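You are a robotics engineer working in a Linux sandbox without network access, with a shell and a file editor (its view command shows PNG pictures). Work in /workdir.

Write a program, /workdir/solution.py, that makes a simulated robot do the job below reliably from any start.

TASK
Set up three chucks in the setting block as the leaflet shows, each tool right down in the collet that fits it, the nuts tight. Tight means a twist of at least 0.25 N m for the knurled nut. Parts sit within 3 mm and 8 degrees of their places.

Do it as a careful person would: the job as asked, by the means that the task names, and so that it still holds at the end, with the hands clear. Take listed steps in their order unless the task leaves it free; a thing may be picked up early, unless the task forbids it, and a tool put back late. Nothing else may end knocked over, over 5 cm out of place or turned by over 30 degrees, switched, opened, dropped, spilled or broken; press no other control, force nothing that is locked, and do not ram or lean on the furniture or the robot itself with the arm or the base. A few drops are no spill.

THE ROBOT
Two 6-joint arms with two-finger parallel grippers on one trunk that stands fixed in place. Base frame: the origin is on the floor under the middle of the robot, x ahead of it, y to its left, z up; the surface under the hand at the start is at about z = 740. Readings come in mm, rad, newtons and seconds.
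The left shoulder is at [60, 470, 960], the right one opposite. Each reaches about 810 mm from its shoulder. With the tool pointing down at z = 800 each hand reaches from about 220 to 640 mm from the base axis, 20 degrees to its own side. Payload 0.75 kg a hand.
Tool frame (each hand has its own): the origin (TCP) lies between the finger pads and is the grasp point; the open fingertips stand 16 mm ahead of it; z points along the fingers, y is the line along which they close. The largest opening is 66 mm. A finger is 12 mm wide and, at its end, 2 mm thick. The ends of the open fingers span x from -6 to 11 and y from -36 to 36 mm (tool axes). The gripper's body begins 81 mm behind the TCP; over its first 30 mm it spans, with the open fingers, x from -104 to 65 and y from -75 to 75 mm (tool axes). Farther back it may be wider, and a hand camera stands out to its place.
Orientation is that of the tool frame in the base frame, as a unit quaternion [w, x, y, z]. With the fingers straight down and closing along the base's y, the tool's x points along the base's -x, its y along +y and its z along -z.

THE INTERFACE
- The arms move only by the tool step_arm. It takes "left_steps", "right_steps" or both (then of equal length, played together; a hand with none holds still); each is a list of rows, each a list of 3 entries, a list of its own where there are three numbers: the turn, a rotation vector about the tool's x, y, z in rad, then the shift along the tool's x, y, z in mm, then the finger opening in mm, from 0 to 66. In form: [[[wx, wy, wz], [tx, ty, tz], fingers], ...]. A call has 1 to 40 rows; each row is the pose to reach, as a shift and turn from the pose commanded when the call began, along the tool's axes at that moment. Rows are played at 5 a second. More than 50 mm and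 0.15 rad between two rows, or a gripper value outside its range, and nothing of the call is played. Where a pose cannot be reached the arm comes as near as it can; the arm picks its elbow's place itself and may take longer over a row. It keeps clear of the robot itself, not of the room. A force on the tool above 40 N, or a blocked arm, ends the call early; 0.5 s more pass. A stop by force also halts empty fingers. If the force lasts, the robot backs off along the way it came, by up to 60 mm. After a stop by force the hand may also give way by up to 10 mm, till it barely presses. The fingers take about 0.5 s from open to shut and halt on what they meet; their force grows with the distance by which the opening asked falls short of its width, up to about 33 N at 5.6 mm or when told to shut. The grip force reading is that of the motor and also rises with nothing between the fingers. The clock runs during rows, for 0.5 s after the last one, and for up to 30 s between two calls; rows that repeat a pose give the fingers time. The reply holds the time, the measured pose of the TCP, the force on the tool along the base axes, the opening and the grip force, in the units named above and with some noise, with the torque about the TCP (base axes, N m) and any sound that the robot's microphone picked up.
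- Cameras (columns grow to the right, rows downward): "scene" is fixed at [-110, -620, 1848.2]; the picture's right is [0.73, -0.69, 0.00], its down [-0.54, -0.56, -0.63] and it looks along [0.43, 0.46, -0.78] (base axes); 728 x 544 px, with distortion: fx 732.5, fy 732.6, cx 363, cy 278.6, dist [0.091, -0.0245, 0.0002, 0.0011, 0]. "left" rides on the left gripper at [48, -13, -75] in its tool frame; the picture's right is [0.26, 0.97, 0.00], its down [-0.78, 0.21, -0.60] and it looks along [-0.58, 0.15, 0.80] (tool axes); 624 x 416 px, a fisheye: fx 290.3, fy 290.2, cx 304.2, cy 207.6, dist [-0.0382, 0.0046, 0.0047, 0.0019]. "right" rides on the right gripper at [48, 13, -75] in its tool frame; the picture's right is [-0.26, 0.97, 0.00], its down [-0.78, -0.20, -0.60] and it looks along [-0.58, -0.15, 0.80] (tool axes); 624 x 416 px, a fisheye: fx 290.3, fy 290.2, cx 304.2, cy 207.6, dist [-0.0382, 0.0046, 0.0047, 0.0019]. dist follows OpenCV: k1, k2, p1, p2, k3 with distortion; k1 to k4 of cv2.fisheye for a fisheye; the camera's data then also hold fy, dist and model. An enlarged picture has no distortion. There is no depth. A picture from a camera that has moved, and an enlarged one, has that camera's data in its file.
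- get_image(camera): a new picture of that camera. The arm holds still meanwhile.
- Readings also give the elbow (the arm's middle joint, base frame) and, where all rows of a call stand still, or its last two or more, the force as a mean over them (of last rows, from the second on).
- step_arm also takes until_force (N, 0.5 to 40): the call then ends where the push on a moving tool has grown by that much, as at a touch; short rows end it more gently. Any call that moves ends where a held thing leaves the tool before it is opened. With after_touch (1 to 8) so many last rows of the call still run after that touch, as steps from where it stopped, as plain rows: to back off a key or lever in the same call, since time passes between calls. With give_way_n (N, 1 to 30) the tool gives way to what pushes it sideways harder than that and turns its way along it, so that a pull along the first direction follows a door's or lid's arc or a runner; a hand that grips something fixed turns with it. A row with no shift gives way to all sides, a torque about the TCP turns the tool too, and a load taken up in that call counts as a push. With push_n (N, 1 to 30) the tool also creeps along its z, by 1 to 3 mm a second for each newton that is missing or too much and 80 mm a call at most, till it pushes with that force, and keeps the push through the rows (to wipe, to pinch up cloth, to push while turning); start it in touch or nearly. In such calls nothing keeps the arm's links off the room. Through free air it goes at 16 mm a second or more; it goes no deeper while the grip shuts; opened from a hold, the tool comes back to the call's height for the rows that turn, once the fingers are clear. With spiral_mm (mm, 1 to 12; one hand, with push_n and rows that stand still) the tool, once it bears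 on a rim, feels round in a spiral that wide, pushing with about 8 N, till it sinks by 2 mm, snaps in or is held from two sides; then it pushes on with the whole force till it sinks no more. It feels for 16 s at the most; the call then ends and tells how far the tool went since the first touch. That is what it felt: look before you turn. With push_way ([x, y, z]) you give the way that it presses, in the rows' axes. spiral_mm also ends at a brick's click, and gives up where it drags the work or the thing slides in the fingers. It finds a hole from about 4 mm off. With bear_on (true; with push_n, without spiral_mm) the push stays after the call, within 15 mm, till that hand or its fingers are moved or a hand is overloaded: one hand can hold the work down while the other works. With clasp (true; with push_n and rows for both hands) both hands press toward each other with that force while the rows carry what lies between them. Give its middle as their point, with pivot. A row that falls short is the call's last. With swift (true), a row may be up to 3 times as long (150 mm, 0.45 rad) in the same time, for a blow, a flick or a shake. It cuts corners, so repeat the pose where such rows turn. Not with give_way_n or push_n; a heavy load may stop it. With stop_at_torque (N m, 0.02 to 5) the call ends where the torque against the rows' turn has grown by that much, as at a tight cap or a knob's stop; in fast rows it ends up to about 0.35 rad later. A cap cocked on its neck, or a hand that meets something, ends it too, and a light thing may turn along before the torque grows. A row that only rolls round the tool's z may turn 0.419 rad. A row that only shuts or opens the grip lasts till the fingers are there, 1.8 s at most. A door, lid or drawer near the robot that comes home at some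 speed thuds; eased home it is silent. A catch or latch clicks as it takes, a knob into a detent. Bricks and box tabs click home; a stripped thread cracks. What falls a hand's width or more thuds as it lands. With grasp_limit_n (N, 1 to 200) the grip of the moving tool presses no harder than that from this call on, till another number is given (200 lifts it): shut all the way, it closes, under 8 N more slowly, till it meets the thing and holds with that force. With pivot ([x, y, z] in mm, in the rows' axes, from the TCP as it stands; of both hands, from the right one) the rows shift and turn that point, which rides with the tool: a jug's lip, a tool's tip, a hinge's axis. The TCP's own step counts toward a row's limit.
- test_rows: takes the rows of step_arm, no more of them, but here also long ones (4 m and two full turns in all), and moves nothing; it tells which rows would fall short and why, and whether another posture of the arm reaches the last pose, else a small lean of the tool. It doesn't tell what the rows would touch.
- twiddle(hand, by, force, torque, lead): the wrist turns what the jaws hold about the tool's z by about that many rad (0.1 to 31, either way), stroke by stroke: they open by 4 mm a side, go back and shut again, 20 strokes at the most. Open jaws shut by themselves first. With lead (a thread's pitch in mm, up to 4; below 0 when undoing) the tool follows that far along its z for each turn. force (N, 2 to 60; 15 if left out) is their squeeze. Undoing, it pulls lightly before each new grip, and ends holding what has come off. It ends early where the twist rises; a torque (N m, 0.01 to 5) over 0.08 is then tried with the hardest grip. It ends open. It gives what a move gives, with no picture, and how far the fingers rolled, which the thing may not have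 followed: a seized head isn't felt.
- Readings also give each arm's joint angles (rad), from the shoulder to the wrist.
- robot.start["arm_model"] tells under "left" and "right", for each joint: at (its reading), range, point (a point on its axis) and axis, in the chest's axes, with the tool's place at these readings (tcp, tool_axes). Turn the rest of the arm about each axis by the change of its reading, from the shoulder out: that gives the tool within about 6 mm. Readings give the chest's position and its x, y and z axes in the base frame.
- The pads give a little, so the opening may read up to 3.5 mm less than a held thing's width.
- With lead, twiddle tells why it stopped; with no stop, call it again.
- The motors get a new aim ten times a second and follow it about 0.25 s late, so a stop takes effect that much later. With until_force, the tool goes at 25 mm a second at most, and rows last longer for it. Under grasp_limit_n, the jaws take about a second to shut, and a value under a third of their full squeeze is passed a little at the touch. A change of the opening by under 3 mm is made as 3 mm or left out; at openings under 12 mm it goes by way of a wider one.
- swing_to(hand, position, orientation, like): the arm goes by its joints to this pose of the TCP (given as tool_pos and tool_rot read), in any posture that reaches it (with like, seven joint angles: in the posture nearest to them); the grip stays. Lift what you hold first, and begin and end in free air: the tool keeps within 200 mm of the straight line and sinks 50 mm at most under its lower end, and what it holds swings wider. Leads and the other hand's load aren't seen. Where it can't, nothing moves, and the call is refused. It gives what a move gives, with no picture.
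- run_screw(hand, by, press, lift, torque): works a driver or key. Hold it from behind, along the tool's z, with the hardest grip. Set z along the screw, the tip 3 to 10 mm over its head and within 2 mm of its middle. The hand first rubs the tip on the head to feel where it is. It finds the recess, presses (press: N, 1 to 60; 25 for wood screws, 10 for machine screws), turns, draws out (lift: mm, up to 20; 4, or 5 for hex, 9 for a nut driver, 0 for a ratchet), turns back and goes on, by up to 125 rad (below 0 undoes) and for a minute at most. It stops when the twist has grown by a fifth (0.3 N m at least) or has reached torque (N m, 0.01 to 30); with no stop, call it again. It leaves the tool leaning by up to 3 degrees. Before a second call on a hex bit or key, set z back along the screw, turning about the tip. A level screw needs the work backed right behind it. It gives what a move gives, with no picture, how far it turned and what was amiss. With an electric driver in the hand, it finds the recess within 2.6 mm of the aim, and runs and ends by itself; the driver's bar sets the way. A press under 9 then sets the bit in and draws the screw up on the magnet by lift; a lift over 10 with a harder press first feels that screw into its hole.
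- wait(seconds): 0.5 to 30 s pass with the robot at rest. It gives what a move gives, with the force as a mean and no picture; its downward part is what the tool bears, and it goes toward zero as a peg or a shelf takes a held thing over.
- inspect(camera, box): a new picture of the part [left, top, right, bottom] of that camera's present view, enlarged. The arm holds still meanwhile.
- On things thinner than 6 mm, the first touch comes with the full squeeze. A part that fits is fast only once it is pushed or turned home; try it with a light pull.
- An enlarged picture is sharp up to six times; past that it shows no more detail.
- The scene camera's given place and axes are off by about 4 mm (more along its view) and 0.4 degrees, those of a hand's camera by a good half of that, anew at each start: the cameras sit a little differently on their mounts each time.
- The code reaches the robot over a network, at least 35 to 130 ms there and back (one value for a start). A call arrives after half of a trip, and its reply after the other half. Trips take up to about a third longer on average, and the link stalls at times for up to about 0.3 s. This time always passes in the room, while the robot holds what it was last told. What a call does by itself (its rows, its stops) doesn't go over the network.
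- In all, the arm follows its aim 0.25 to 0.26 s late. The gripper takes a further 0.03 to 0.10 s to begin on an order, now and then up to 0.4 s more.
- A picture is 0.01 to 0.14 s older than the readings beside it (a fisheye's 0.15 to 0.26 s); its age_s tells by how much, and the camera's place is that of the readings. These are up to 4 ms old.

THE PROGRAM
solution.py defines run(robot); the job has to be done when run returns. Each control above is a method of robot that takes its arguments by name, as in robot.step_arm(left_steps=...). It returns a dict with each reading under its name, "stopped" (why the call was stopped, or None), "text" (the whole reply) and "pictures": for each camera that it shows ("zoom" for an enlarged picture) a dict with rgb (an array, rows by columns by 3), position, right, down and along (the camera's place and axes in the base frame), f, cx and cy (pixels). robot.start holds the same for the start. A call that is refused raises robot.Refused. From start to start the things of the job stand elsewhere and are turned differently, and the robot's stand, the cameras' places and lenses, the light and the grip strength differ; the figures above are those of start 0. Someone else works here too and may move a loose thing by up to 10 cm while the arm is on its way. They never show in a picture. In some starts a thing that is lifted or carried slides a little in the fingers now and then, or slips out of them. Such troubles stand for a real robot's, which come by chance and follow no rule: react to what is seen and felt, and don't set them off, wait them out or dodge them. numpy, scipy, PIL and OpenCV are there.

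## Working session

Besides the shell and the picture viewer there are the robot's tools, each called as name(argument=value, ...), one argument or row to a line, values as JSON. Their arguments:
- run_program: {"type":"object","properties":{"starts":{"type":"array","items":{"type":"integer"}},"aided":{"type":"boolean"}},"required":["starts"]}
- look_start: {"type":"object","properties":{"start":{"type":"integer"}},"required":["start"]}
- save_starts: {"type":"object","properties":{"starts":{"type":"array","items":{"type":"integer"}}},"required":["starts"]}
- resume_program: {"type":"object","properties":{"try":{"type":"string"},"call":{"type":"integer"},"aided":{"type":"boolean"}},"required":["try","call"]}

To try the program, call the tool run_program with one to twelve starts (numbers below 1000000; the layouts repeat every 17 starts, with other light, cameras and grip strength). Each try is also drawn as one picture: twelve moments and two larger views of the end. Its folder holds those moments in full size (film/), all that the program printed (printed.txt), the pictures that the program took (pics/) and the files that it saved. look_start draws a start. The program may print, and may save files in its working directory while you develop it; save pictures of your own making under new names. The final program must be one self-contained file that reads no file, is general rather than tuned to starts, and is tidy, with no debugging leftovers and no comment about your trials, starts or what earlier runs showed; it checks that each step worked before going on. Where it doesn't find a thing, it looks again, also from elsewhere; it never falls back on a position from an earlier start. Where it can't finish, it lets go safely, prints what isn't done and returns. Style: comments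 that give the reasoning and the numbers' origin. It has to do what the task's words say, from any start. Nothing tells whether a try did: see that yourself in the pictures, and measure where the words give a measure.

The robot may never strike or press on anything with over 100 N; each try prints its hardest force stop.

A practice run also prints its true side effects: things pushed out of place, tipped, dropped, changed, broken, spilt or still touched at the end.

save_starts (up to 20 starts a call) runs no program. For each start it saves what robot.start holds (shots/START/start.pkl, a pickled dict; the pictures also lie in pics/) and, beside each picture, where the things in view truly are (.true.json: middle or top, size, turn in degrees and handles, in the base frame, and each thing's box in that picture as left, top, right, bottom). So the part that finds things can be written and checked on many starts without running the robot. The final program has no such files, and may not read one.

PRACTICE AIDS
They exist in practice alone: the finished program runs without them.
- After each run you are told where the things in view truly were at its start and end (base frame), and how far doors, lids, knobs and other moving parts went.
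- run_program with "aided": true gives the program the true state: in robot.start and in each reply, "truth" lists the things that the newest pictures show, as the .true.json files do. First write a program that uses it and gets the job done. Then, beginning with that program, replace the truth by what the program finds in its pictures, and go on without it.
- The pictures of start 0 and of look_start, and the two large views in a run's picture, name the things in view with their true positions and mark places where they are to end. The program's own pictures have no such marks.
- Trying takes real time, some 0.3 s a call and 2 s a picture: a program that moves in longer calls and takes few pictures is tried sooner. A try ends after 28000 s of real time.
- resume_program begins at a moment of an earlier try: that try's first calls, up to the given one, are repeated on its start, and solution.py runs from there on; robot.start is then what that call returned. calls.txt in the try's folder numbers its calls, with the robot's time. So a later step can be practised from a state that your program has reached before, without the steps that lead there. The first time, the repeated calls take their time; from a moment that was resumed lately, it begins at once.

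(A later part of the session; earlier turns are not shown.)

```bash
cd /workdir; cat src/a_base.py src/b_shapes.py
```

```text
"""Set up three collet chucks in the setting block, as the leaflet shows.

The order is the leaflet's: the bodies into the sockets T1 to T3, the collets
(small, medium, large), the tools (edge finder, reamer, test bar), then the
nuts over the tools, screwed tight.

Lengths are in mm, angles in rad, poses are 4 x 4 matrices in the base frame.
"""
from collections import namedtuple
from copy import copy
from itertools import chain, islice, permutations

import cv2
import numpy as np
from scipy.optimize import least_squares
from scipy.spatial.distance import cdist
from scipy.spatial.transform import Rotation

DEG = np.pi / 180
TABLE = 740.0
UP = np.array([0.0, 0.0, 1.0])


class Trouble(Exception):
    """A step did not work; the message says which."""


class Shortfall(Trouble):
    """The arm could not go as far as it was told to."""


class Hopeless(Exception):
    """Trying again would not help."""


# ------------------------------------------------------------------ geometry

def length(v):
    return np.linalg.norm(v, axis=-1)


def unit(v):
    return v / (length(v)[..., None] + 1e-12)


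def wrapped(angle, period=2 * np.pi):
    return (angle + period / 2) % period - period / 2


def spin(axis, angle):
    """Rotation matrices about x, y or z (axis 0, 1, 2), for any array of angles."""
    angle = np.asarray(angle, float)
    i, j = (axis + 1) % 3, (axis + 2) % 3
    R = np.zeros(angle.shape + (3, 3))
    R[..., axis, axis] = 1
    R[..., i, i] = R[..., j, j] = np.cos(angle)
    R[..., j, i] = np.sin(angle)
    R[..., i, j] = -np.sin(angle)
    return R


def turn(vector):
    return cv2.Rodrigues(np.array(vector, float))[0]


def turn_of(R):
    return Rotation.from_matrix(R).as_rotvec()


def frame(R=np.eye(3), p=(0, 0, 0)):
    R, p = np.asarray(R, float), np.asarray(p, float)
    T = np.zeros(np.broadcast_shapes(R.shape[:-2], p.shape[:-1]) + (4, 4))
    T[..., :3, :3], T[..., :3, 3], T[..., 3, 3] = R, p, 1
    return T


def inverse(T):
    back = np.swapaxes(T[..., :3, :3], -1, -2)
    return frame(back, -(back @ T[..., :3, 3:])[..., 0])


def apply(T, points):
    return np.asarray(points, float) @ T[:3, :3].T + T[:3, 3]


def shifted(T, by):
    return frame(T[..., :3, :3], T[..., :3, 3] + by)


def motion(x, about):
    """The rigid motion that turns by x[3:6] about a point and shifts by x[:3]."""
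    R = turn(x[3:6])
    return frame(R, about + x[:3] - R @ about)


def standing(x, y, z=TABLE, yaw=0.0):
    return frame(spin(2, yaw), (x, y, z))


def yaw_of(T):
    return np.arctan2(T[1, 0], T[0, 0])


def lean_of(T):
    return np.arccos(np.clip(T[2, 2], -1, 1))


def hand_axes(heading, tilt):
    """Fingers raised by tilt from straight down toward heading; they close level."""
    return spin(2, heading) @ spin(1, -np.asarray(tilt)) @ np.diag([-1.0, 1.0, -1.0])


# -------------------------------------------------------------------- shapes
# Sizes were read off enlarged pictures of the parts. An edge is handled as a
# short run of 5 points; shapes give the edges that an eye would see of them.

def straight_edges(a, b, step):
    a, b = np.array(a, float), np.array(b, float)
    n = max(1, int(round(length(b - a) / step)))
    return (a + (np.arange(5 * n)[:, None] + 0.5) / (5 * n) * (b - a)).reshape(n, 5, 3)


def round_edges(radius, z, n, first=0.0, last=2 * np.pi):
    a = first + (last - first) * (np.arange(5 * n) + 0.5) / (5 * n)
    return np.stack([radius * np.cos(a), radius * np.sin(a), z + 0 * a], -1).reshape(n, 5, 3)


def flatted_edges(radius, flat, z):
    """The outline of a round shank with two flats across x."""
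    a = np.arccos(flat / radius)
    half = 0.9 * radius * np.sin(a)
    side = np.concatenate([straight_edges((flat, -half, z), (flat, half, z), half / 2),
                           round_edges(radius, z, 8, a + 0.04, np.pi - a - 0.04)])
    return np.concatenate([side, side * [-1, -1, 1]])


def outermost(rim, eye):
    """The two points of a level rim that an eye sees farthest to either side."""
    sight = rim[:, :2] - eye[:2]
    across = (sight[:, 0] * eye[1] - sight[:, 1] * eye[0]) / length(sight)
    return list(rim[[across.argmin(), across.argmax()]])


def box_distance(P, low, high):
    d = np.maximum(np.array(low) - P, P - np.array(high))
    return length(np.maximum(d, 0)) + np.minimum(d.max(-1), 0)


class Shape:
    """What the shapes have in common.

    yaws: turns about its axis at which to seek it. yaw_doubt: how far a fit may turn it on.
    """

    weight, yaws, yaw_doubt = 0.0, (0.0,), 0.0
    NEAR = 600.0          # only a camera nearer than this makes out a reamer's teeth


class Lathe(Shape):
    """A turned part: its foot is at z = 0 and its axis is z.

    profile: the closed section (radius, z). rings: (radius, z) of edges that show.
    flanks: (radius, z, radius, z) of cones whose outlines show.
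    domes: (radius, z of the centre, own radius) of rounded upper shoulders; with an
    own radius below 0, of a bore's rounded mouth.
    lean: of its axis when it lies on the bench, as follows from the profile.
    """

    GRAIN = 4

    def __init__(self, name, weight, lean, profile, rings, flanks, domes=()):
        self.name, self.weight = name, weight
        self.rings, self.flanks, self.domes = rings, flanks, domes
        self.profile = np.array(profile, float)
        self.radius, self.height = self.profile.max(0)
        lowest = (self.profile @ [-np.sin(lean), np.cos(lean)]).min()
        self.lying = frame(spin(1, lean), (-self.height / 2 * np.sin(lean), 0, -lowest))
        size = (int((self.height + 8) * self.GRAIN), int((self.radius + 4) * self.GRAIN))
        solid = np.zeros(size, np.uint8)
        corners = np.round((self.profile + [0, 4]) * self.GRAIN * 16).astype(np.int32)
        cv2.fillPoly(solid, [corners], 1, shift=4)
        self.field = (cv2.distanceTransform(1 - solid, cv2.DIST_L2, 5)
                      - cv2.distanceTransform(solid, cv2.DIST_L2, 5)) / self.GRAIN
        self.points = np.concatenate([
            round_edges(r, z, 3).reshape(-1, 3)
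            for r0, z0, r1, z1 in flanks
            for r, z in np.linspace((r0, z0), (r1, z1), 2 + int(abs(z1 - z0) / 8))])

    def distance(self, P):
        row, column = (P[..., 2] + 4) * self.GRAIN, np.hypot(P[..., 0], P[..., 1]) * self.GRAIN
        i = np.clip(row, 0, self.field.shape[0] - 1)
        j = np.minimum(column, self.field.shape[1] - 1)
        beyond = np.hypot(row - i, column - j) / self.GRAIN
        return self.field[np.rint(i).astype(int), np.rint(j).astype(int)] + beyond

    def edges(self, eye):
        found = [round_edges(r, z, int(10 + r * 0.7)) for r, z in self.rings]
        away, bearing = np.hypot(eye[0], eye[1]), np.arctan2(eye[1], eye[0])
        for r0, z0, r1, z1 in self.flanks:
            cosine = (r0 + (r1 - r0) / (z1 - z0) * (eye[2] - z0)) / (away + 1e-9)
            if abs(cosine) < 0.97:
                for a in bearing + np.arccos(cosine) * np.array([-1, 1]):
                    c, s = np.cos(a), np.sin(a)
                    found.append(straight_edges((r0 * c, r0 * s, z0), (r1 * c, r1 * s, z1), 4))
        for r, z, size in self.domes:
            core = round_edges(r, z, int(14 + r))
            outward = unit(core * [1, 1, 0]) * np.sign(size)
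            slope = np.arctan(((core - eye) * outward).sum(-1) / (eye[2] - z + 1e-9))[..., None]
            # Where a mouth faces the eye, its edge is where the dark of the bore begins.
            slope = np.maximum(slope, 0) if size < 0 else slope
            found.append((core + abs(size) * (np.cos(slope) * outward + np.sin(slope) * UP))[slope[:, 2, 0] > -0.1])
        return np.concatenate(found)


class Body(Lathe):
    """The chuck body: a turned part whose shank has two flats."""

    SHANK, FLAT, SHANK_LENGTH = 12.5, 10.4, 32.0
    yaw_doubt = 0.03

    def __init__(self):
        super().__init__(
            "chuck body", 2.9, 74 * DEG,
            [(0, 0), (11.7, 0), (12.5, 0.8), (12.5, 32), (21, 32), (21, 40), (19, 42), (21, 44),
             (21, 52), (18.8, 52), (18.8, 66), (15.7, 66), (12, 38), (0, 38)],
            [(21, 32.1), (21, 40), (21, 44), (21, 51.6), (18.8, 65.4), (15.7, 65.2)],
            [(21, 33, 21, 39), (21, 45, 21, 51), (18.8, 53, 18.8, 65)])
        shank = [flatted_edges(self.SHANK, self.FLAT, z)[:, 2] for z in (0, 8, 16, 24)]
        self.points = np.concatenate([self.points] + shank)

    def distance(self, P):
        cut = np.minimum(np.abs(P[..., 0]) - self.FLAT, self.SHANK_LENGTH - P[..., 2])
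        return np.maximum(super().distance(P), cut)

    def edges(self, eye):
        foot = flatted_edges(self.SHANK, self.FLAT, 1.1)
        rim = round_edges(self.SHANK, 0, 36).reshape(-1, 3)
        rim[:, 0] = rim[:, 0].clip(-self.FLAT, self.FLAT)
        # The corners of the flats tell the yaw best.
        corners = np.array([self.FLAT, np.sqrt(self.SHANK ** 2 - self.FLAT ** 2), 0]) * [[1, 1, 1], [1, -1, 1]]
        feet = outermost(rim, eye)
        feet += [c for c in np.vstack([corners, -corners]) if min(length(c - f) for f in feet[:2]) > 1]
        outline = [straight_edges(f + 2 * UP, f + 30 * UP, 4) for f in feet]
        return np.concatenate([super().edges(eye), foot] + outline)


class Reamer(Lathe):
    """Its upper 40 mm have six teeth, which only a hand camera can make out."""

    TOOTH = [(-38.4, 4.65), (-14, 5.2), (0, 6.9), (12.5, 6.9)]       # its corners: degrees, radius
    yaws, yaw_doubt = np.arange(0, 60, 10) * DEG, 0.08

    def __init__(self):
        super().__init__(
            "reamer", 0.9, 89.5 * DEG, [(0, 0), (5.7, 0), (6.5, 0.8), (6.5, 56), (7, 57), (7, 96), (0, 96)],
            [(6.4, 0.6), (6, 95.8)], [(6.5, 2, 6.5, 55), (6.7, 58, 6.7, 95)])
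        self.star = np.array([spin(2, (a + 60 * k) * DEG) @ (r, 0, 0) for k in range(6) for a, r in self.TOOTH])

    def edges(self, eye):
        plain = super().edges(eye)
        if length(eye) > self.NEAR:
            return plain
        top = self.star + 95.8 * UP
        teeth = [straight_edges(a, b, 3) for a, b in zip(top, np.roll(top, -1, 0))]
        flanks = [straight_edges(f + 58 * UP, f + 95 * UP, 4) for f in outermost(self.star * 7 / 6.9, eye)]
        return np.concatenate([plain[plain[:, 2, 2] < 56], round_edges(6.4, 55.8, 14)] + teeth + flanks)


class Slab(Shape):
    """A block with its foot at z = 0, its long side along y and a row of round holes."""

    def __init__(self, name, width, span, height, holes=()):
        self.name, self.height, self.holes = name, height, holes
        self.half = np.array([width, span]) / 2
        self.radius = length(self.half)
        self.points = np.concatenate([self.outline(z)[:, 2] for z in (0, height)])

    def distance(self, P):
        return box_distance(P, np.r_[-self.half, 0], np.r_[self.half, self.height])

    def outline(self, z):
        corners = np.c_[self.half * [[-1, -1], [1, -1], [1, 1], [-1, 1]], [z] * 4]
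        return np.concatenate([straight_edges(a + (b - a) * 0.02, b - (b - a) * 0.02, length(b - a) ** 0.6 / 2)
                               for a, b in zip(corners, np.roll(corners, -1, 0))])

    def edges(self, eye):
        return np.concatenate([self.outline(self.height)]
                              + [round_edges(r, self.height, 14) + [0, y, 0] for y, r in self.holes])


class SettingBlock(Slab):
    """The bolted block: three flatted sockets, T1 at +y, on a flange."""

    SOCKETS = (75.0, 0.0, -75.0)
    RADIUS, FLAT, CHAMFER = 12.7, 10.6, 0.5

    def __init__(self):
        super().__init__("setting block", 56, 216, 40)

    def distance(self, P):
        y = P[..., 1] - np.clip(np.rint(P[..., 1] / 75), -1, 1) * 75
        socket = np.minimum(self.RADIUS - np.hypot(P[..., 0], y), self.FLAT - np.abs(P[..., 0]))
        # The flange is 8 thick; its bolts' heads stand 5 more above it.
        return np.minimum(np.maximum(super().distance(P), socket),
                          np.maximum(box_distance(P, (-46, -112, 0), (46, 112, 13)), socket))

    def edges(self, eye):
        found = [self.outline(self.height)]
        for y in self.SOCKETS:
            inner = flatted_edges(self.RADIUS, self.FLAT, self.height - self.CHAMFER) + [0, y, 0]
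            outer = flatted_edges(self.RADIUS + self.CHAMFER, self.FLAT + self.CHAMFER, self.height) + [0, y, 0]
            # Where the chamfer faces the eye, the dark of the hole begins at its inner edge.
            normal = np.cross(outer[:, 2] - inner[:, 2], inner[:, -1] - inner[:, 0])
            faces = (normal * (eye - inner[:, 2])).sum(1) > 0
            found.append(np.where(faces[:, None, None], inner, outer))
        return np.concatenate(found)


class Collet(Lathe):
    def __init__(self, name, bore):
        super().__init__(
            name, 1.1, 81 * DEG,
            [(bore, 0), (11.5, 0), (15.3, 26), (14, 27), (16, 29.5), (16, 34), (12.5, 34),
             (12.5, 38.5), (11, 40), (bore + 1, 40), (bore, 39)],
            [(11.5, 0.4), (15.4, 25.7), (16, 29.3), (16, 33.5)],
            [(11.7, 1, 15.2, 25), (16, 30, 16, 33)], [(10.6, 37.8, 2), (bore + 1, 39, -1)])
        self.bore = bore


BODY = Body()
COLLETS = [Collet("small collet", 5), Collet("medium collet", 6.5), Collet("large collet", 8)]
TOOLS = [
    Lathe("edge finder", 0.5, 88.5 * DEG,
          [(0, 0), (4.2, 0), (5, 0.8), (5, 57), (6.5, 58), (6.5, 78), (3, 78), (3, 88), (0, 88)],
          [(4.9, 0.6), (6.5, 62.2), (6.5, 72.2), (6.4, 77.8), (2.9, 87.8)],
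          [(5, 2, 5, 56), (6.5, 59, 6.5, 77), (3, 79, 3, 87)]),
    Reamer(),
    Lathe("test bar", 1.5, 88 * DEG,
          [(0, 0), (7.2, 0), (8, 0.8), (8, 57), (10, 58), (10, 82), (8, 84), (0, 84)],
          [(7.8, 0.6)], [(7.9, 2, 7.9, 56), (9.85, 59, 9.85, 80)], [(7.05, 81, 2.8)])]
NUT = Lathe("knurled nut", 1.4, 90 * DEG,
            [(19.3, 0), (25, 0), (25, 18), (24, 18), (23.5, 21), (21, 23.5), (14.5, 24), (14.2, 20), (19.3, 18)],
            [(24.6, 0.3), (14.4, 23.7)], [(24.8, 1, 24.8, 17)], [(19.4, 19.2, 4.6)])
BLOCK = SettingBlock()
TOOL_BLOCK = Slab("tool block", 48, 160, 34)
CHUCK_BLOCK = Slab("chuck block", 60, 200, 30, [(-66, 13.5), (0, 13.5), (66, 13.5)])


class Thing:
    """A shape at a pose. While it is held, in_hand is its pose in the tool frame and home
    where it was taken from. A lost thing may be anywhere. bore: a collet's, as measured."""

    def __init__(self, shape, pose):
        self.shape, self.pose = shape, pose
        self.in_hand = self.home = self.bore = None
        self.yaw_known = self.lost = False

    @property
    def middle(self):
        return apply(self.pose, (0, 0, self.shape.height / 2))

    @property
    def points(self):
        return apply(self.pose, self.shape.points)

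    @property
    def upright(self):
        return lean_of(self.pose) < 30 * DEG

    def distance(self, P):
        return self.shape.distance((P - self.pose[:3, 3]) @ self.pose[:3, :3])


class Gripper:
    """The hand's shape at an opening, in the tool frame (measured on pictures of it)."""

    # A finger along z: its span in x, and its thickness outward from the pad.
    FINGER_Z = [-72, -62, -47, -32, 0, 16]
    FINGER = [[-22, -25, -28, -22, -8, -3], [22, 27, 33, 23, 13, 9], [25, 25, 25, 24, 9, 2.5]]
    # Rails, motor, wrist, a second camera's case, the hand camera with its stalk.
    BOXES = [((-22, -75, -100), (22, 75, -72)), ((-25, -22, -135), (25, 22, -100)),
             ((-32, -32, -235), (32, 32, -135)), ((-110, -25, -140), (-22, 25, -95)),
             ((22, -24, -95), (67, 24, -69))]
    height, radius = 0.0, 250.0

    def __init__(self, opening):
        self.opening = opening

    def distance(self, P):
        """Roughly, and of the fingers alone: enough to tell what they hide."""
        low, high, thick = (np.interp(P[..., 2], self.FINGER_Z, v) for v in self.FINGER)
        out = np.abs(P[..., 1]) - self.opening / 2
        return np.maximum.reduce([low - P[..., 0], P[..., 0] - high, -out, out - thick, P[..., 2] - 16]) - 1.2

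    def finger_points(self):
        found = []
        for z in np.r_[16:-10:-4.0, -12:-73:-7.5]:
            low, high, thick = (np.interp(z, self.FINGER_Z, v) for v in self.FINGER)
            for x in np.linspace(low, high, 3 + int((high - low) / 12)):
                found += [(x, side * (self.opening / 2 + y), z) for y in (0, thick) for side in (-1, 1)]
        return np.array(found)

    @classmethod
    def case_points(cls):
        found = []
        for low, high in cls.BOXES:
            axes = [np.linspace(a, b, 2 + int((b - a) / 11)) for a, b in zip(low, high)]
            grid = np.stack(np.meshgrid(*axes), -1).reshape(-1, 3)
            found.append(grid[box_distance(grid, low, high) > -0.1])
        return np.concatenate(found)
```

```bash
cd /workdir; cat src/c_arm.py
```

```text
# ----------------------------------------------------------------------- arm

# Link lengths and shoulders, worked out from robot.start["arm_model"].
UPPER_ARM, FOREARM, HAND = 305.85, 300.0, 199.8
UPPER_ARM_BEND = np.arctan2(300, 59.55)
SHOULDER = {"left": np.array([60.0, 470.0, 960.0]), "right": np.array([60.0, -470.0, 960.0])}
# The left arm counts some joints the other way round; the third reading is a dummy.
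JOINT_SIGN = {"left": np.array([-1, 1, 1, -1, 1, -1]), "right": np.ones(6)}
FLANGE_TO_TOOL = np.array([[0.0, 0, 1], [0, 1, 0], [-1, 0, 0]])
# The joints' ranges, less room for offsets and sag. The elbow (straight at
# 0.2) and the wrist's pitch (straight at 0) also stay off their singular places.
JOINT_LOW = np.array([-2.9, -1.7, 0.45, -2.9, 0.25, -2.9])
JOINT_HIGH = np.array([2.9, 1.17, 2.95, 2.9, 2.08, 2.9])
WIDE_OPEN = 66.0


def forward(side, q):
    """The tool's pose for joint angles q (any array of them)."""
    q = np.asarray(q, float)
    upper, fore = UPPER_ARM_BEND - q[..., 1], np.pi / 2 - q[..., 1] - q[..., 2]
    out = UPPER_ARM * np.cos(upper) + FOREARM * np.cos(fore)
    high = UPPER_ARM * np.sin(upper) + FOREARM * np.sin(fore)
    wrist = SHOULDER[side] + np.stack([out * np.cos(q[..., 0]), out * np.sin(q[..., 0]), high], -1)
    R = (spin(2, q[..., 0]) @ spin(1, -fore) @ spin(0, q[..., 3]) @ spin(1, q[..., 4])
         @ spin(0, q[..., 5]) @ FLANGE_TO_TOOL)
    return frame(R, wrist + HAND * R[..., :, 2])


def backward(side, T):
    """Joint angles (elbow up) for tool poses; out of reach, the elbow comes out straight."""
    R = T[..., :3, :3]
    w = T[..., :3, 3] - HAND * R[..., :, 2] - SHOULDER[side]
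    d = length(w)
    waist, slope = np.arctan2(w[..., 1], w[..., 0]), np.arcsin(w[..., 2] / d)
    square = UPPER_ARM ** 2 - FOREARM ** 2
    upper = slope + np.arccos(np.clip((d * d + square) / (2 * UPPER_ARM * d), -1, 1))
    fore = slope - np.arccos(np.clip((d * d - square) / (2 * FOREARM * d), -1, 1))
    M = np.swapaxes(spin(2, waist) @ spin(1, -fore), -1, -2) @ R @ FLANGE_TO_TOOL.T
    shoulder = UPPER_ARM_BEND - upper
    return np.stack([waist, shoulder, np.pi / 2 - shoulder - fore,
                     np.arctan2(M[..., 1, 0], -M[..., 2, 0]),
                     np.arccos(np.clip(M[..., 0, 0], -1, 1)),
                     np.arctan2(M[..., 0, 1], M[..., 0, 2])], -1)


def joint_room(q):
    """How far the tightest joint is inside its working range (below 0: outside)."""
    return np.minimum(q - JOINT_LOW, JOINT_HIGH - q).min(-1)


def difference(A, B):
    """Shift and turn (base axes) that lead from pose B to pose A."""
    return np.r_[A[:3, 3] - B[:3, 3], turn_of(A[:3, :3] @ B[:3, :3].T)]


def jacobian(side, q, point=(0, 0, 0)):
    """How a point given in the tool frame moves and turns with each joint."""
    T = forward(side, q + np.vstack([np.zeros(6), 1e-5 * np.eye(6)])) @ frame(p=point)
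    D = T[1:, :3, :3] @ T[0, :3, :3].T
    return np.vstack([(T[1:, :3, 3] - T[0, :3, 3]).T, D[:, 2, 1], D[:, 0, 2], D[:, 1, 0]]) / 1e-5


def limbs(side, q):
    """Balls (x, y, z, radius) that cover an arm from its foot to its fingertips."""
    upper = UPPER_ARM_BEND - q[1]
    elbow = SHOULDER[side] + UPPER_ARM * spin(2, q[0]) @ (np.cos(upper), 0, np.sin(upper))
    hand = apply(forward(side, q), [(0, 0, -HAND), (0, 0, -100), (0, 0, 16)])
    balls = np.c_[np.vstack([SHOULDER[side] - 130 * UP, SHOULDER[side], elbow, hand]), [100, 65, 65, 65, 120, 60]]
    return np.concatenate([np.linspace(a, b, 8) for a, b in zip(balls, balls[1:])])


def stated_camera(data):
    u, _, v = np.linalg.svd(np.array([data["right"], data["down"], data["along"]], float).T)
    return frame(u @ v, data["position"])


class Arm:
    """One arm, steered by its joints.

    The readings differ from the truth by a fixed offset in each joint and by the
    camera's seat (self.error, found by calibrate). The joints also come to rest
    off their aim, by sag and by friction that trails the last movement. That lag
    is learned from every free move and added to the aim beforehand.
    """

    # Lag of each joint in mrad, per unit of: constant, own weight's lever (m), load's
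    # moment (N m), direction, direction times moment. From the readings at rest.
    LAG = np.array([[0, 0, 25, -5, 0], [-3, 48, 7, -11, -2], [0, 32, 6, -6, -1],
                    [0, 9, 40, -4, 0], [0, 10, 22, -3, 0], [0, 0, 40, -5, 0]]) * 1e-3
    LAG_DOUBT = np.array([[1, 0, 0, 1, 0], [4, 8, 2, 3, 1], [4, 10, 2, 3, 1],
                          [2, 5, 10, 2, 0], [2, 5, 5, 2, 0], [2, 0, 0, 2, 0]]) * 1e-3
    LAG_SCATTER = np.array([1.2, 3, 5, 3, 4.5, 3]) * 1e-3

    def __init__(self, robot, side):
        self.robot, self.side = robot, side
        self.error = np.zeros(12)
        self.lag = self.LAG.copy()
        self.lag_doubt = np.array([np.diag(d ** 2) for d in self.LAG_DOUBT])
        self.direction, self.moved = np.zeros(6), np.zeros(6, bool)
        self.opening = WIDE_OPEN
        self.held = None
        self.aim_known = True
        self.take(robot.start)
        self.aim = self.read - self.expected_lag(self.read, self.direction)
        self.seat = inverse(forward(side, self.read)) @ stated_camera(robot.start["pictures"][side])
        self.eye = Camera(robot, self)
        self.parking = parking_joints(side, np.array(robot.start["pictures"]["scene"]["position"]))

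    def take(self, reply):
        """Keep a reply's readings. Pose and joints are each rounded; together they are finer."""
        side = self.side
        w, x, y, z = reply[side + "_tool_rot"]
        pose = frame(Rotation.from_quat([x, y, z, w]).as_matrix(), reply[side + "_tool_pos"])
        joints = np.array(reply[side + "_joint angles"])[[0, 1, 3, 4, 5, 6]] * JOINT_SIGN[side]
        self.read = self.joints_at(pose, joints, turn_doubt=6e-4, joint_doubt=6e-4)
        self.gap = reply[side + "_finger_gap"]
        self.squeeze = reply[side + "_finger_force"]
        self.reply = reply

    def order(self, control, **arguments):
        try:
            self.take(control(**arguments))
        except self.robot.Refused as refusal:
            raise Trouble("the %s arm refused: %s" % (self.side, refusal)) from None

    def joints_at(self, pose, guess, turn_doubt, joint_doubt):
        weight = 1 / np.repeat([0.06, turn_doubt], 3)
        J = jacobian(self.side, guess) * weight[:, None]
        miss = difference(pose, forward(self.side, guess)) * weight
        return guess + np.linalg.solve(J.T @ J + np.eye(6) / joint_doubt ** 2, J.T @ miss)

    @property
    def joints(self):
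        return self.read + self.error[:6]

    @property
    def pose(self):
        return forward(self.side, self.joints)

    def camera(self, read, error=None):
        error = self.error if error is None else error
        return forward(self.side, read + error[:6]) @ self.seat @ motion(error[6:], np.zeros(3))

    def lag_terms(self, q, direction, push=0.0):
        """Pushing down on something acts on the joints like a load that pulls up."""
        at = self.held.in_hand[:3, 3] if self.held else np.zeros(3)
        weight = self.held.shape.weight if self.held else 0.0
        lever = -jacobian(self.side, q, (0, 0, -HAND))[2] / 1000
        load = -jacobian(self.side, q, at)[2] / 1000
        lever[3:] = load[3:]
        return np.stack([np.ones(6), lever, (weight - push) * load, direction, direction * weight * np.abs(load)], 1)

    def expected_lag(self, q, direction, push=0.0):
        return (self.lag * self.lag_terms(q, direction, push)).sum(1)

    def learn_lag(self):
        """To be called after a move that nothing has hindered."""
        terms = self.lag_terms(self.read, self.direction)
        for j in np.flatnonzero(self.moved & self.aim_known):
            P, h = self.lag_doubt[j], terms[j]
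            spread = h @ P @ h + self.LAG_SCATTER[j] ** 2
            surprise = self.read[j] - self.aim[j] - self.lag[j] @ h
            if surprise ** 2 < 16 * spread:
                self.lag[j] += P @ h / spread * surprise
                P -= np.outer(P @ h, P @ h) / spread
                P[[0, 3], [0, 3]] += (self.LAG_SCATTER[j] * np.array([0.15, 0.07])) ** 2

    def play(self, aims, opening=None, **options):
        """Send joint aims as rows. Tells whether they ended at a torque stop; other stops are trouble."""
        if opening is not None:
            self.opening = float(np.clip(opening, 0, WIDE_OPEN))
        aims = self.within_row_limits(aims)
        for first in range(0, len(aims), 40):
            part = aims[first:first + 40]
            steps = inverse(forward(self.side, self.aim)) @ forward(self.side, part)
            rows = [[turn_of(T[:3, :3]).tolist(), T[:3, 3].tolist(), self.opening] for T in steps]
            self.order(self.robot.step_arm, **{self.side + "_steps": rows}, **options)
            self.aim = part[-1]
            if self.check_reply():
                return True
        return False

    def check_reply(self):
        stopped, part = self.reply["stopped"], self.held
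        # The thinnest place of any part is 6 mm, and the pads give by up to 3.5. A part that
        # slides is at most 10 mm thinner; a nut that slips leaves the fingers on its tool.
        slipped = part is not None and self.gap < max(2.5, HOLDS[part.shape].width - 14)
        if slipped:
            part.pose, part.in_hand, part.lost, self.held = self.held_pose, None, True, None
        # Rows that fall short are not called a stop, but they too leave the aim unknown.
        short = "out of reach" in self.reply["text"]
        if stopped or short:
            self.direction, self.aim_known = np.zeros(6), False
            self.aim = self.read - self.expected_lag(self.read, self.direction)
        if slipped:
            raise Trouble("the %s slipped out of the fingers" % part.shape.name)
        if stopped and "torque" not in stopped:
            raise Trouble("the %s arm %s" % (self.side, stopped))
        if short:
            raise Shortfall("the %s arm can go no farther" % self.side)
        return bool(stopped)

    def within_row_limits(self, aims):
        rows, last = [], self.aim
        for aim in aims:
            step = difference(forward(self.side, aim), forward(self.side, last))
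            n = 1 + int(max(length(step[:3]) / 45, length(step[3:]) / 0.135))
            rows += [last + (aim - last) * (k + 1) / n for k in range(n)]
            last = aim
        return np.array(rows)

    def follow(self, path, opening=None, free=True, rest=1, push=0.0, **options):
        """Go through true joint angles, one a row, and rest for some rows at the last."""
        aims, last, travel = [], self.joints, np.zeros(6)
        for q in path:
            # A joint counts as reversed once it has to go back by 1.5 mrad.
            moves = np.abs(q - last) > 1.5e-3
            way = np.where(moves, np.sign(q - last), self.direction)
            travel = np.where(way == self.direction, travel, 0) + np.where(moves, np.abs(q - last), 0)
            self.direction, last = way, np.where(moves, q, last)
            aims.append(q - self.error[:6] - self.expected_lag(q, way, push))
        stopped = self.play(aims + aims[-1:] * rest, opening, **options)
        self.moved = travel > 3e-3
        if free:
            self.learn_lag()
        return stopped

    def swing(self, q):
        """Go to true joint angles by swing_to, which also makes the aim known again."""
        self.direction = np.sign(q - self.joints)
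        aim = q - self.error[:6] - self.expected_lag(q, self.direction)
        T = forward(self.side, aim)
        x, y, z, w = Rotation.from_matrix(T[:3, :3]).as_quat()
        like = np.insert(aim * JOINT_SIGN[self.side], 2, 0.0)
        self.order(self.robot.swing_to, hand=self.side, position=T[:3, 3].tolist(),
                   orientation=[w, x, y, z], like=like.tolist())
        self.aim, self.aim_known = aim, True
        self.check_reply()

    def grip(self, opening, rows=2, **options):
        return self.play([self.aim] * rows, opening, **options)

    def relax(self):
        """Aim at where the arm is, so that it leans on nothing."""
        self.direction = np.zeros(6)
        self.follow([self.joints], free=False)

    @property
    def held_pose(self):
        return self.pose @ self.held.in_hand

    def holding_at(self, pose):
        """The tool pose that puts the held part at a pose."""
        return pose @ inverse(self.held.in_hand)

    def line(self, goal, start=None, step=4.0):
        """Joint angles along a straight line of the tool."""
        start = self.pose if start is None else start
        way = difference(goal, start)
        n = 1 + int(max(length(way[:3]) / step, length(way[3:]) / (step / 250)))
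        poses = [motion(way * (k + 1) / n, start[:3, 3]) @ start for k in range(n)]
        return backward(self.side, np.array(poses))

    def glide(self, path, speed=150.0, **options):
        """Follow a path of joint angles at a speed (mm/s), easing in and out."""
        path = np.vstack([self.joints, path])
        T = forward(self.side, path)
        # A joint's turn counts like a shift at the hand's length.
        steps = np.maximum(length(np.diff(T[:, :3, 3], axis=0)),
                           np.abs(np.diff(path, axis=0)).max(1) * HAND) + 1e-9
        along = np.r_[0, np.cumsum(steps)]
        n = 2 + int(along[-1] / (speed / 5))
        rates = np.minimum(np.minimum(np.arange(n) + 1, np.arange(n)[::-1] + 0.4), 2.5)
        marks = np.cumsum(rates) / rates.sum() * along[-1]
        return self.follow(np.stack([np.interp(marks, along, q) for q in path.T], 1), **options)

    def reach(self, goal, within):
        """Glide to a pose in a straight line. One miss may be chance; one that recurs is aimed off."""
        off = np.zeros(3)
        for attempt in range(6):
            self.glide(self.line(shifted(goal, off)), speed=60)
            miss = goal[:3, 3] - self.pose[:3, 3]
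            say("  reach", miss)
            if length(miss) < within * (1 + attempt / 6):
                return
            if length(miss) > 14:
                break
            off += 0.6 * miss * (attempt > 0)
        raise Trouble("the %s hand is held up %.0f mm short" % (self.side, length(miss)))

    def rise(self, height, speed=80.0):
        """Straight up, as far as the joints allow; they have some room beyond their working range."""
        path = self.line(shifted(self.pose, height * UP))
        path = path[np.minimum.accumulate(joint_room(path)) > -0.15]
        try:
            if len(path):
                self.glide(path, speed)
        except Shortfall:
            pass

    def leave(self):
        """Up to a height of 920, where the hand and what it holds are clear of the tallest chuck."""
        if self.pose[2, 3] < 900:
            self.rise(920 - self.pose[2, 3])
```

```bash
cd /workdir; cat src/d_sight.py
```

```text
# --------------------------------------------------------------------- sight

class Picture:
    """A picture with its lens and the best estimate of where it was taken from.

    mask: 1 where things are to be sought in it, else 0. covered: 1 where an arm is in the way.
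    """

    mask, covered = 1, None

    def __init__(self, data, pose, hidden_by=(), blur=0.7):
        self.rgb, self.pose, self.hidden_by, self.blur = data["rgb"], pose, list(hidden_by), blur
        self.focal = np.array([data["f"], data.get("fy", data["f"])])
        self.centre = np.array([data["cx"], data["cy"]])
        self.fisheye, self.dist = data.get("model") == "fisheye", data.get("dist")
        self.size = np.array(self.rgb.shape[1::-1])
        # The root evens out the contrast between the black and the bright parts.
        self.soft = cv2.GaussianBlur(np.sqrt(self.rgb.astype(np.float32) / 255 + 0.02), (0, 0), blur)

    @property
    def eye(self):
        return self.pose[:3, 3]

    def project(self, P):
        q = (np.asarray(P, float) - self.eye) @ self.pose[:3, :3]
        if self.fisheye:
            r = length(q[..., :2]) + 1e-12
            a = np.arctan2(r, q[..., 2])
            xy = q[..., :2] * (a * np.polyval(np.r_[self.dist[::-1], 1], a * a) / r)[..., None]
        else:
            xy = q[..., :2] / np.maximum(q[..., 2:], 1e-3)
            if self.dist is not None:
                k1, k2, p1, p2, k3 = self.dist
                xy = xy.clip(-1.5, 1.5)
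                x, y = xy[..., 0], xy[..., 1]
                r2 = x * x + y * y
                xy = xy * (1 + r2 * (k1 + r2 * (k2 + r2 * k3)))[..., None] + np.stack(
                    [2 * p1 * x * y + p2 * (r2 + 2 * x * x), p1 * (r2 + 2 * y * y) + 2 * p2 * x * y], -1)
        return xy * self.focal + self.centre

    def slopes(self, P):
        """Pixels per mm of a point's shift along x, y and z: (..., 3, 2)."""
        return (self.project(P[..., None, :] + 0.01 * np.eye(3)) - self.project(P)[..., None, :]) / 0.01

    def scale(self, P):
        return float(np.linalg.svd(self.slopes(np.asarray(P, float)))[1].mean())

    def shows(self, pixels, margin=4):
        inside = ((pixels > margin) & (pixels < self.size - 1 - margin)).all(-1)
        if self.covered is not None:
            inside &= self.sample(self.covered, pixels) == 0
        # A fisheye's picture is black beyond its circle.
        return inside & (length(pixels - self.centre) < 1.03 * self.focal[0]) if self.fisheye else inside

    def past(self, arms):
        """The picture, with what the arms cover left out."""
        self.covered = np.zeros(self.rgb.shape[:2], np.uint8)
        for *centre, radius in np.vstack([limbs(arm.side, arm.joints) for arm in arms]):
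            rim = centre + round_edges(radius, 0, 4)[..., :2].reshape(-1, 2) @ across(centre - self.eye)
            cv2.fillConvexPoly(self.covered, np.int32(self.project(rim).clip(-9999, 9999)), 1)
        return self

    def sample(self, image, pixels):
        flat = np.asarray(pixels, np.float32).reshape(-1, 2)
        padded = np.resize(flat, (-(-len(flat) // 512) * 512, 2)).reshape(-1, 512, 2)
        values = cv2.remap(image, padded, None, cv2.INTER_LINEAR, borderMode=cv2.BORDER_REPLICATE)
        return values.reshape(-1, *image.shape[2:])[:len(flat)].reshape(pixels.shape[:-1] + image.shape[2:])

    def unhidden(self, P, things):
        """Which points have a free line of sight past the things."""
        sight = unit(self.eye - P)
        free = np.ones(len(P), bool)
        for thing in list(things) + self.hidden_by:
            reach = np.hypot(thing.shape.radius, thing.shape.height / 2) + 1
            nearest = ((thing.middle - P) * sight).sum(1)
            near = free & (nearest > -reach) & (length(P + nearest[:, None] * sight - thing.middle) < reach)
            if near.any():
                first = np.maximum(nearest[near] - reach, 1.0)
                last = np.minimum(nearest[near] + reach, length(self.eye - P[near]))
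                t = first[:, None] + (last - first)[:, None] * np.linspace(0, 1, 40) ** 1.3
                free[near] = thing.distance(P[near, None] + t[..., None] * sight[near, None]).min(1) > -0.45
        return free

    def edges_of(self, things, others=()):
        """The things' edges that this picture should show, in the base frame."""
        E = np.concatenate([apply(t.pose, t.shape.edges(apply(inverse(t.pose), self.eye))) for t in things])
        E = E[self.shows(self.project(E[:, 2]))]
        return E[self.unhidden(E[:, 2], list(things) + list(others))]

    def match(self, E, reach):
        """Seek each edge across its run, up to reach pixels: its normal, offset and strength."""
        pixels = self.project(E)
        along = unit(pixels[:, -1] - pixels[:, 0])
        normal = np.stack([-along[:, 1], along[:, 0]], 1)
        step = max(0.5, reach / 16)
        k = max(1, int(round(1.4 * self.blur / step)))
        offsets = step * np.arange(-int(reach / step) - k - 1, int(reach / step) + k + 2)
        profile = self.sample(self.soft, pixels[:, :, None] + offsets[:, None] * normal[:, None, None]).mean(1)
        rise, offsets = length(profile[:, 2 * k:] - profile[:, :-2 * k]), offsets[k:-k]
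        peaks = np.zeros_like(rise)
        peaks[:, 1:-1] = rise[:, 1:-1] * ((rise[:, 1:-1] >= rise[:, 2:]) & (rise[:, 1:-1] > rise[:, :-2]))
        # The root keeps a glint from outbidding the edge that lies where it should.
        best = np.argmax(np.sqrt(peaks) * np.exp(-(offsets / reach) ** 2), 1).clip(1, len(offsets) - 2)
        before, top, after = (rise[np.arange(len(E)), best + i] for i in (-1, 0, 1))
        offset = offsets[best] + step * np.clip((after - before) / (2 * (2 * top - before - after) + 1e-9), -0.5, 0.5)
        return normal, offset, peaks[np.arange(len(E)), best]


class Fit:
    """The rigid motion that lays the edges of some things onto pictures.

    doubt: a 6 x n matrix whose columns are the shifts and turns (about the point
    pivot) that are thought possible, one standard deviation each.
    reaches: how far edges are sought in each round, in mm.
    """

    EDGE = 0.025      # the least rise over two pixels that counts as an edge; grain stays below it

    def __init__(self, pictures, things, doubt, reaches, others=(), pivot=None, start=None):
        self.things, self.doubt, first = things, doubt, things[0]
        self.pivot = first.middle if pivot is None else pivot
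        if first.shape.yaw_doubt:
            axis = first.pose[:3, 2] * first.shape.yaw_doubt
            self.doubt = np.c_[doubt, np.r_[np.cross(axis, self.pivot - first.middle), axis]]
        self.u = np.zeros(self.doubt.shape[1]) if start is None else np.array(start, float)
        self.seen = self.good = 0
        self.edges, self.information = [], np.zeros((6, 6))
        for reach in reaches:
            if not self.improve(pictures, others, reach):
                break

    @property
    def move(self):
        return motion(self.doubt @ self.u, self.pivot)

    @property
    def share(self):
        """The share of the edges in view that were found where they belong."""
        return self.good / max(self.seen, 12)

    @property
    def merit(self):
        return self.good * self.share

    @property
    def poses(self):
        return [self.move @ thing.pose for thing in self.things]

    @property
    def thing(self):
        return Thing(self.things[0].shape, self.poses[0])

    def improve(self, pictures, others, reach):
        moved = [Thing(thing.shape, pose) for thing, pose in zip(self.things, self.poses)]
        pivot = apply(self.move, self.pivot)
        rows, self.edges = [], []
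        for picture in pictures:
            E = picture.edges_of(moved, others)
            self.edges.append(E)
            if len(E):
                scale = picture.scale(E[:, 2].mean(0))
                pixels = max(reach * scale, 2.0)
                normal, offset, rise = picture.match(E, pixels)
                per_mm = (picture.slopes(E[:, 2]) * normal[:, None]).sum(-1)
                # An edge is good to about half a pixel, or to the 0.15 mm of the shapes.
                rows.append(np.c_[per_mm, np.cross(E[:, 2] - pivot, per_mm), offset, rise,
                                  np.tile([pixels, np.hypot(0.5, 0.15 * scale)], (len(E), 1))])
        if not rows:
            self.seen = self.good = 0
            return False
        rows = np.concatenate(rows)
        J, (offset, rise, pixels, noise) = rows[:, :6], rows[:, 6:].T
        A, change = J @ self.doubt, np.zeros(len(self.u))
        for share in (0.5, 0.35, 0.25, 0.2):
            width = np.maximum(share * pixels, noise)
            weight = np.minimum(rise / (2 * self.EDGE), 1) ** 2 / (1 + ((offset - A @ change) / width) ** 2) ** 2
            weight /= 4 * width ** 2
            self.covariance = np.linalg.inv((A.T * weight) @ A + np.eye(len(self.u)))
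            change = self.covariance @ ((A.T * weight) @ offset - self.u)
        self.u = self.u + change
        self.information = (J.T * weight) @ J
        self.found = (np.abs(offset - A @ change) < 2 * noise) & (rise > self.EDGE)
        self.seen, self.good = len(rows), int(self.found.sum())
        return True


def doubts(x=0, y=0, z=0, roll=0, pitch=0, yaw=0, axes=np.eye(3)):
    """Standard deviations along and about some axes, as a Fit takes them."""
    sizes = np.array([x, y, z, roll, pitch, yaw], float)
    return (np.kron(np.eye(2), axes) * sizes)[:, sizes > 0]


class Grain:
    """The lie of a picture's edges, blurred, to score a shape at many places at once."""

    def __init__(self, picture, blur):
        self.picture = picture
        dx, dy = (cv2.Sobel(picture.soft, cv2.CV_32F, *d, scale=1 / 8) for d in ((1, 0), (0, 1)))
        xx, yy, xy = (dx * dx).sum(2), (dy * dy).sum(2), (dx * dy).sum(2)
        # Doubled angles, so that clutter scores zero; every clear edge counts alike.
        lie = np.stack([xx - yy, 2 * xy], -1) * (picture.mask / (xx + yy + Fit.EDGE ** 2))[..., None]
        self.lie = cv2.GaussianBlur(lie, (0, 0), float(np.clip(blur, 0.5, 20)))

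    def score(self, E, shifts, weights=1.0):
        """The mean agreement of the edges E with the picture, for each shift (mm)."""
        picture = self.picture
        pixels = picture.project(E)
        along = unit(pixels[:, -1] - pixels[:, 0])
        wanted = -(np.stack([along[:, 0] ** 2 - along[:, 1] ** 2, 2 * along[:, 0] * along[:, 1]]) * weights).T
        at = pixels[:, 2, None].astype(np.float32) + shifts.astype(np.float32) @ picture.slopes(E[:, 2]).astype(np.float32)
        return np.einsum("gsi,gi->s", picture.sample(self.lie, at), wanted.astype(np.float32)) / len(E)


def across(sight):
    """Two axes at right angles to a line of sight."""
    return np.linalg.svd(sight[None])[2][1:]


def grid(half, step, axes=np.eye(3)[:2]):
    """Shifts that fill a square, or a cube if three axes are given."""
    marks = np.arange(-half + step / 2, half, step)
    return np.stack(np.meshgrid(*[marks] * len(axes)), -1).reshape(-1, len(axes)) @ np.array(axes)


def seek(picture, shape, poses, shifts, blur, others=()):
    """Each of the poses after the shift that lays the shape best onto the picture; the best first."""
    blur *= picture.scale(Thing(shape, poses[0]).middle)
    grain, found = Grain(picture, blur), []
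    yaws = shape.yaws if length(picture.eye - poses[0][:3, 3]) < shape.NEAR else [0.0]
    for pose in (np.array(poses)[:, None] @ frame(spin(2, yaws))).reshape(-1, 4, 4):
        E = picture.edges_of([Thing(shape, pose)], others)
        if len(E):
            # Edges count by their length, and once where they fall together, lest a shape seen end on win.
            pixels = picture.project(E)
            spans, nodes = length(pixels[:, -1] - pixels[:, 0]), pixels[:, ::2].reshape(-1, 2)
            near = np.exp(-cdist(pixels[:, 2], nodes, "sqeuclidean") / (4 * blur + 2) ** 2)
            weights = spans / np.maximum(near @ np.repeat(spans / 3, 3) / (1.8 * (4 * blur + 2)), 1)
            scores = grain.score(E, shifts, weights) * len(E) / np.sqrt(weights.sum() + 1e-9)
            found.append((scores.max(), shifted(pose, shifts[scores.argmax()])))
    return [pose for _, pose in sorted(found, key=lambda f: -f[0])] or list(poses)


def best_fit(picture, shape, poses, doubt, reaches, others=(), pivot=None):
    """Fit from each of several first guesses and keep the one that the picture bears out best."""
    return max((Fit([picture], [Thing(shape, pose)], doubt, reaches, others, pivot) for pose in poses),
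               key=lambda fit: fit.merit)


class Camera:
    """Takes pictures, whole or enlarged round given points. arm is None for the scene camera."""

    def __init__(self, robot, arm=None):
        self.robot, self.arm = robot, arm
        self.name = arm.side if arm else "scene"
        data = robot.start["pictures"][self.name]
        self.view = Picture(data, stated_camera(data))

    def aimed(self):
        """The camera's present view, for projecting into."""
        if self.arm:
            self.view.pose = self.arm.camera(self.arm.read)
        return self.view

    def take(self, around=None, margin=0.0):
        if around is None:
            return self.develop(self.robot.get_image(camera=self.name)["pictures"][self.name])
        view = self.aimed()
        pixels = view.project(around)
        margin *= view.scale(np.mean(around, 0))
        low, high = pixels.min(0) - margin, pixels.max(0) + margin
        # Past six times an enlargement shows no more.
        half = np.minimum(max((high - low).max(), view.size[0] / 6), view.size - 2) / 2
        middle = np.clip((low + high) / 2, half, view.size - 1 - half)
        return self.enlarge(np.r_[middle - half, middle + half])

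    def enlarge(self, box):
        reply = self.robot.inspect(camera=self.name, box=[int(round(v)) for v in box])
        return self.develop(reply["pictures"]["zoom"])

    def develop(self, data):
        arm = self.arm
        if not arm:
            return Picture(data, self.view.pose)
        # The camera's stated place tells where the joints have crept to meanwhile.
        tool = stated_camera(data) @ inverse(arm.seat)
        arm.read = arm.joints_at(tool, arm.read, turn_doubt=1e-4, joint_doubt=3e-3)
        # A hand camera's enlargements are soft and grainy; more blur costs them no detail.
        picture = Picture(data, arm.camera(arm.read), [Thing(Gripper(arm.gap), arm.pose)],
                          0.7 if data.get("model") == "fisheye" else 1.1)
        picture.read = arm.read
        return picture

    def mosaic(self, corners, per_mm):
        """One fine picture of a region, pieced together from enlargements."""
        view = self.aimed()
        zoom = np.clip(per_mm / view.scale(corners.mean(0)), 1.5, 6)
        outline = cv2.convexHull(view.project(corners).astype(np.float32))
        low = np.maximum(outline.min((0, 1)), 0)
        high = np.minimum(outline.max((0, 1)), view.size - 1)
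        tile = view.size / zoom
        counts = np.ceil((high - low) / (tile - 3)).astype(int)
        tiles = []
        for x in np.linspace(low[0], max(high[0] - tile[0], low[0]), counts[0]):
            for y in np.linspace(low[1], max(high[1] - tile[1], low[1]), counts[1]):
                box = np.minimum([x, y] + tile * [[0, 0], [1, 0], [1, 1], [0, 1]], view.size - 1)
                if cv2.intersectConvexConvex(outline, box.astype(np.float32))[0] > 0.02 * tile.prod():
                    tiles.append(self.enlarge(np.r_[box[0], box[2]]))
        return stitched(tiles, view)


def stitched(tiles, whole):
    """Paste enlargements together, each brought to the whole picture's exposure."""
    focal = np.mean([t.focal[0] for t in tiles])
    low = np.min([-t.centre / t.focal for t in tiles], 0) * focal
    high = np.max([(t.size - t.centre) / t.focal for t in tiles], 0) * focal
    size = tuple(int(v) for v in high - low)
    canvas = np.zeros(size[::-1] + (3,), np.uint8)
    for t in tiles:
        pixels = (grid(0.5, 0.02, np.eye(2)) + 0.5) * t.size
        sights = apply(t.pose, np.c_[(pixels - t.centre) / t.focal, np.ones(len(pixels))])
        gain = np.median(whole.sample(whole.soft, whole.project(sights)) / t.sample(t.soft, pixels), 0) ** 2
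        warp = np.c_[np.diag(focal / t.focal), -t.centre * focal / t.focal - low]
        evened = np.clip(t.rgb[1:-1, 1:-1] * gain, 0, 255).astype(np.uint8)
        warp[:, 2] += warp[:, :2].sum(1)
        cv2.warpAffine(evened, warp, size, canvas, borderMode=cv2.BORDER_TRANSPARENT)
    return Picture({"rgb": canvas, "f": focal, "cx": -low[0], "cy": -low[1]}, whole.pose)
```

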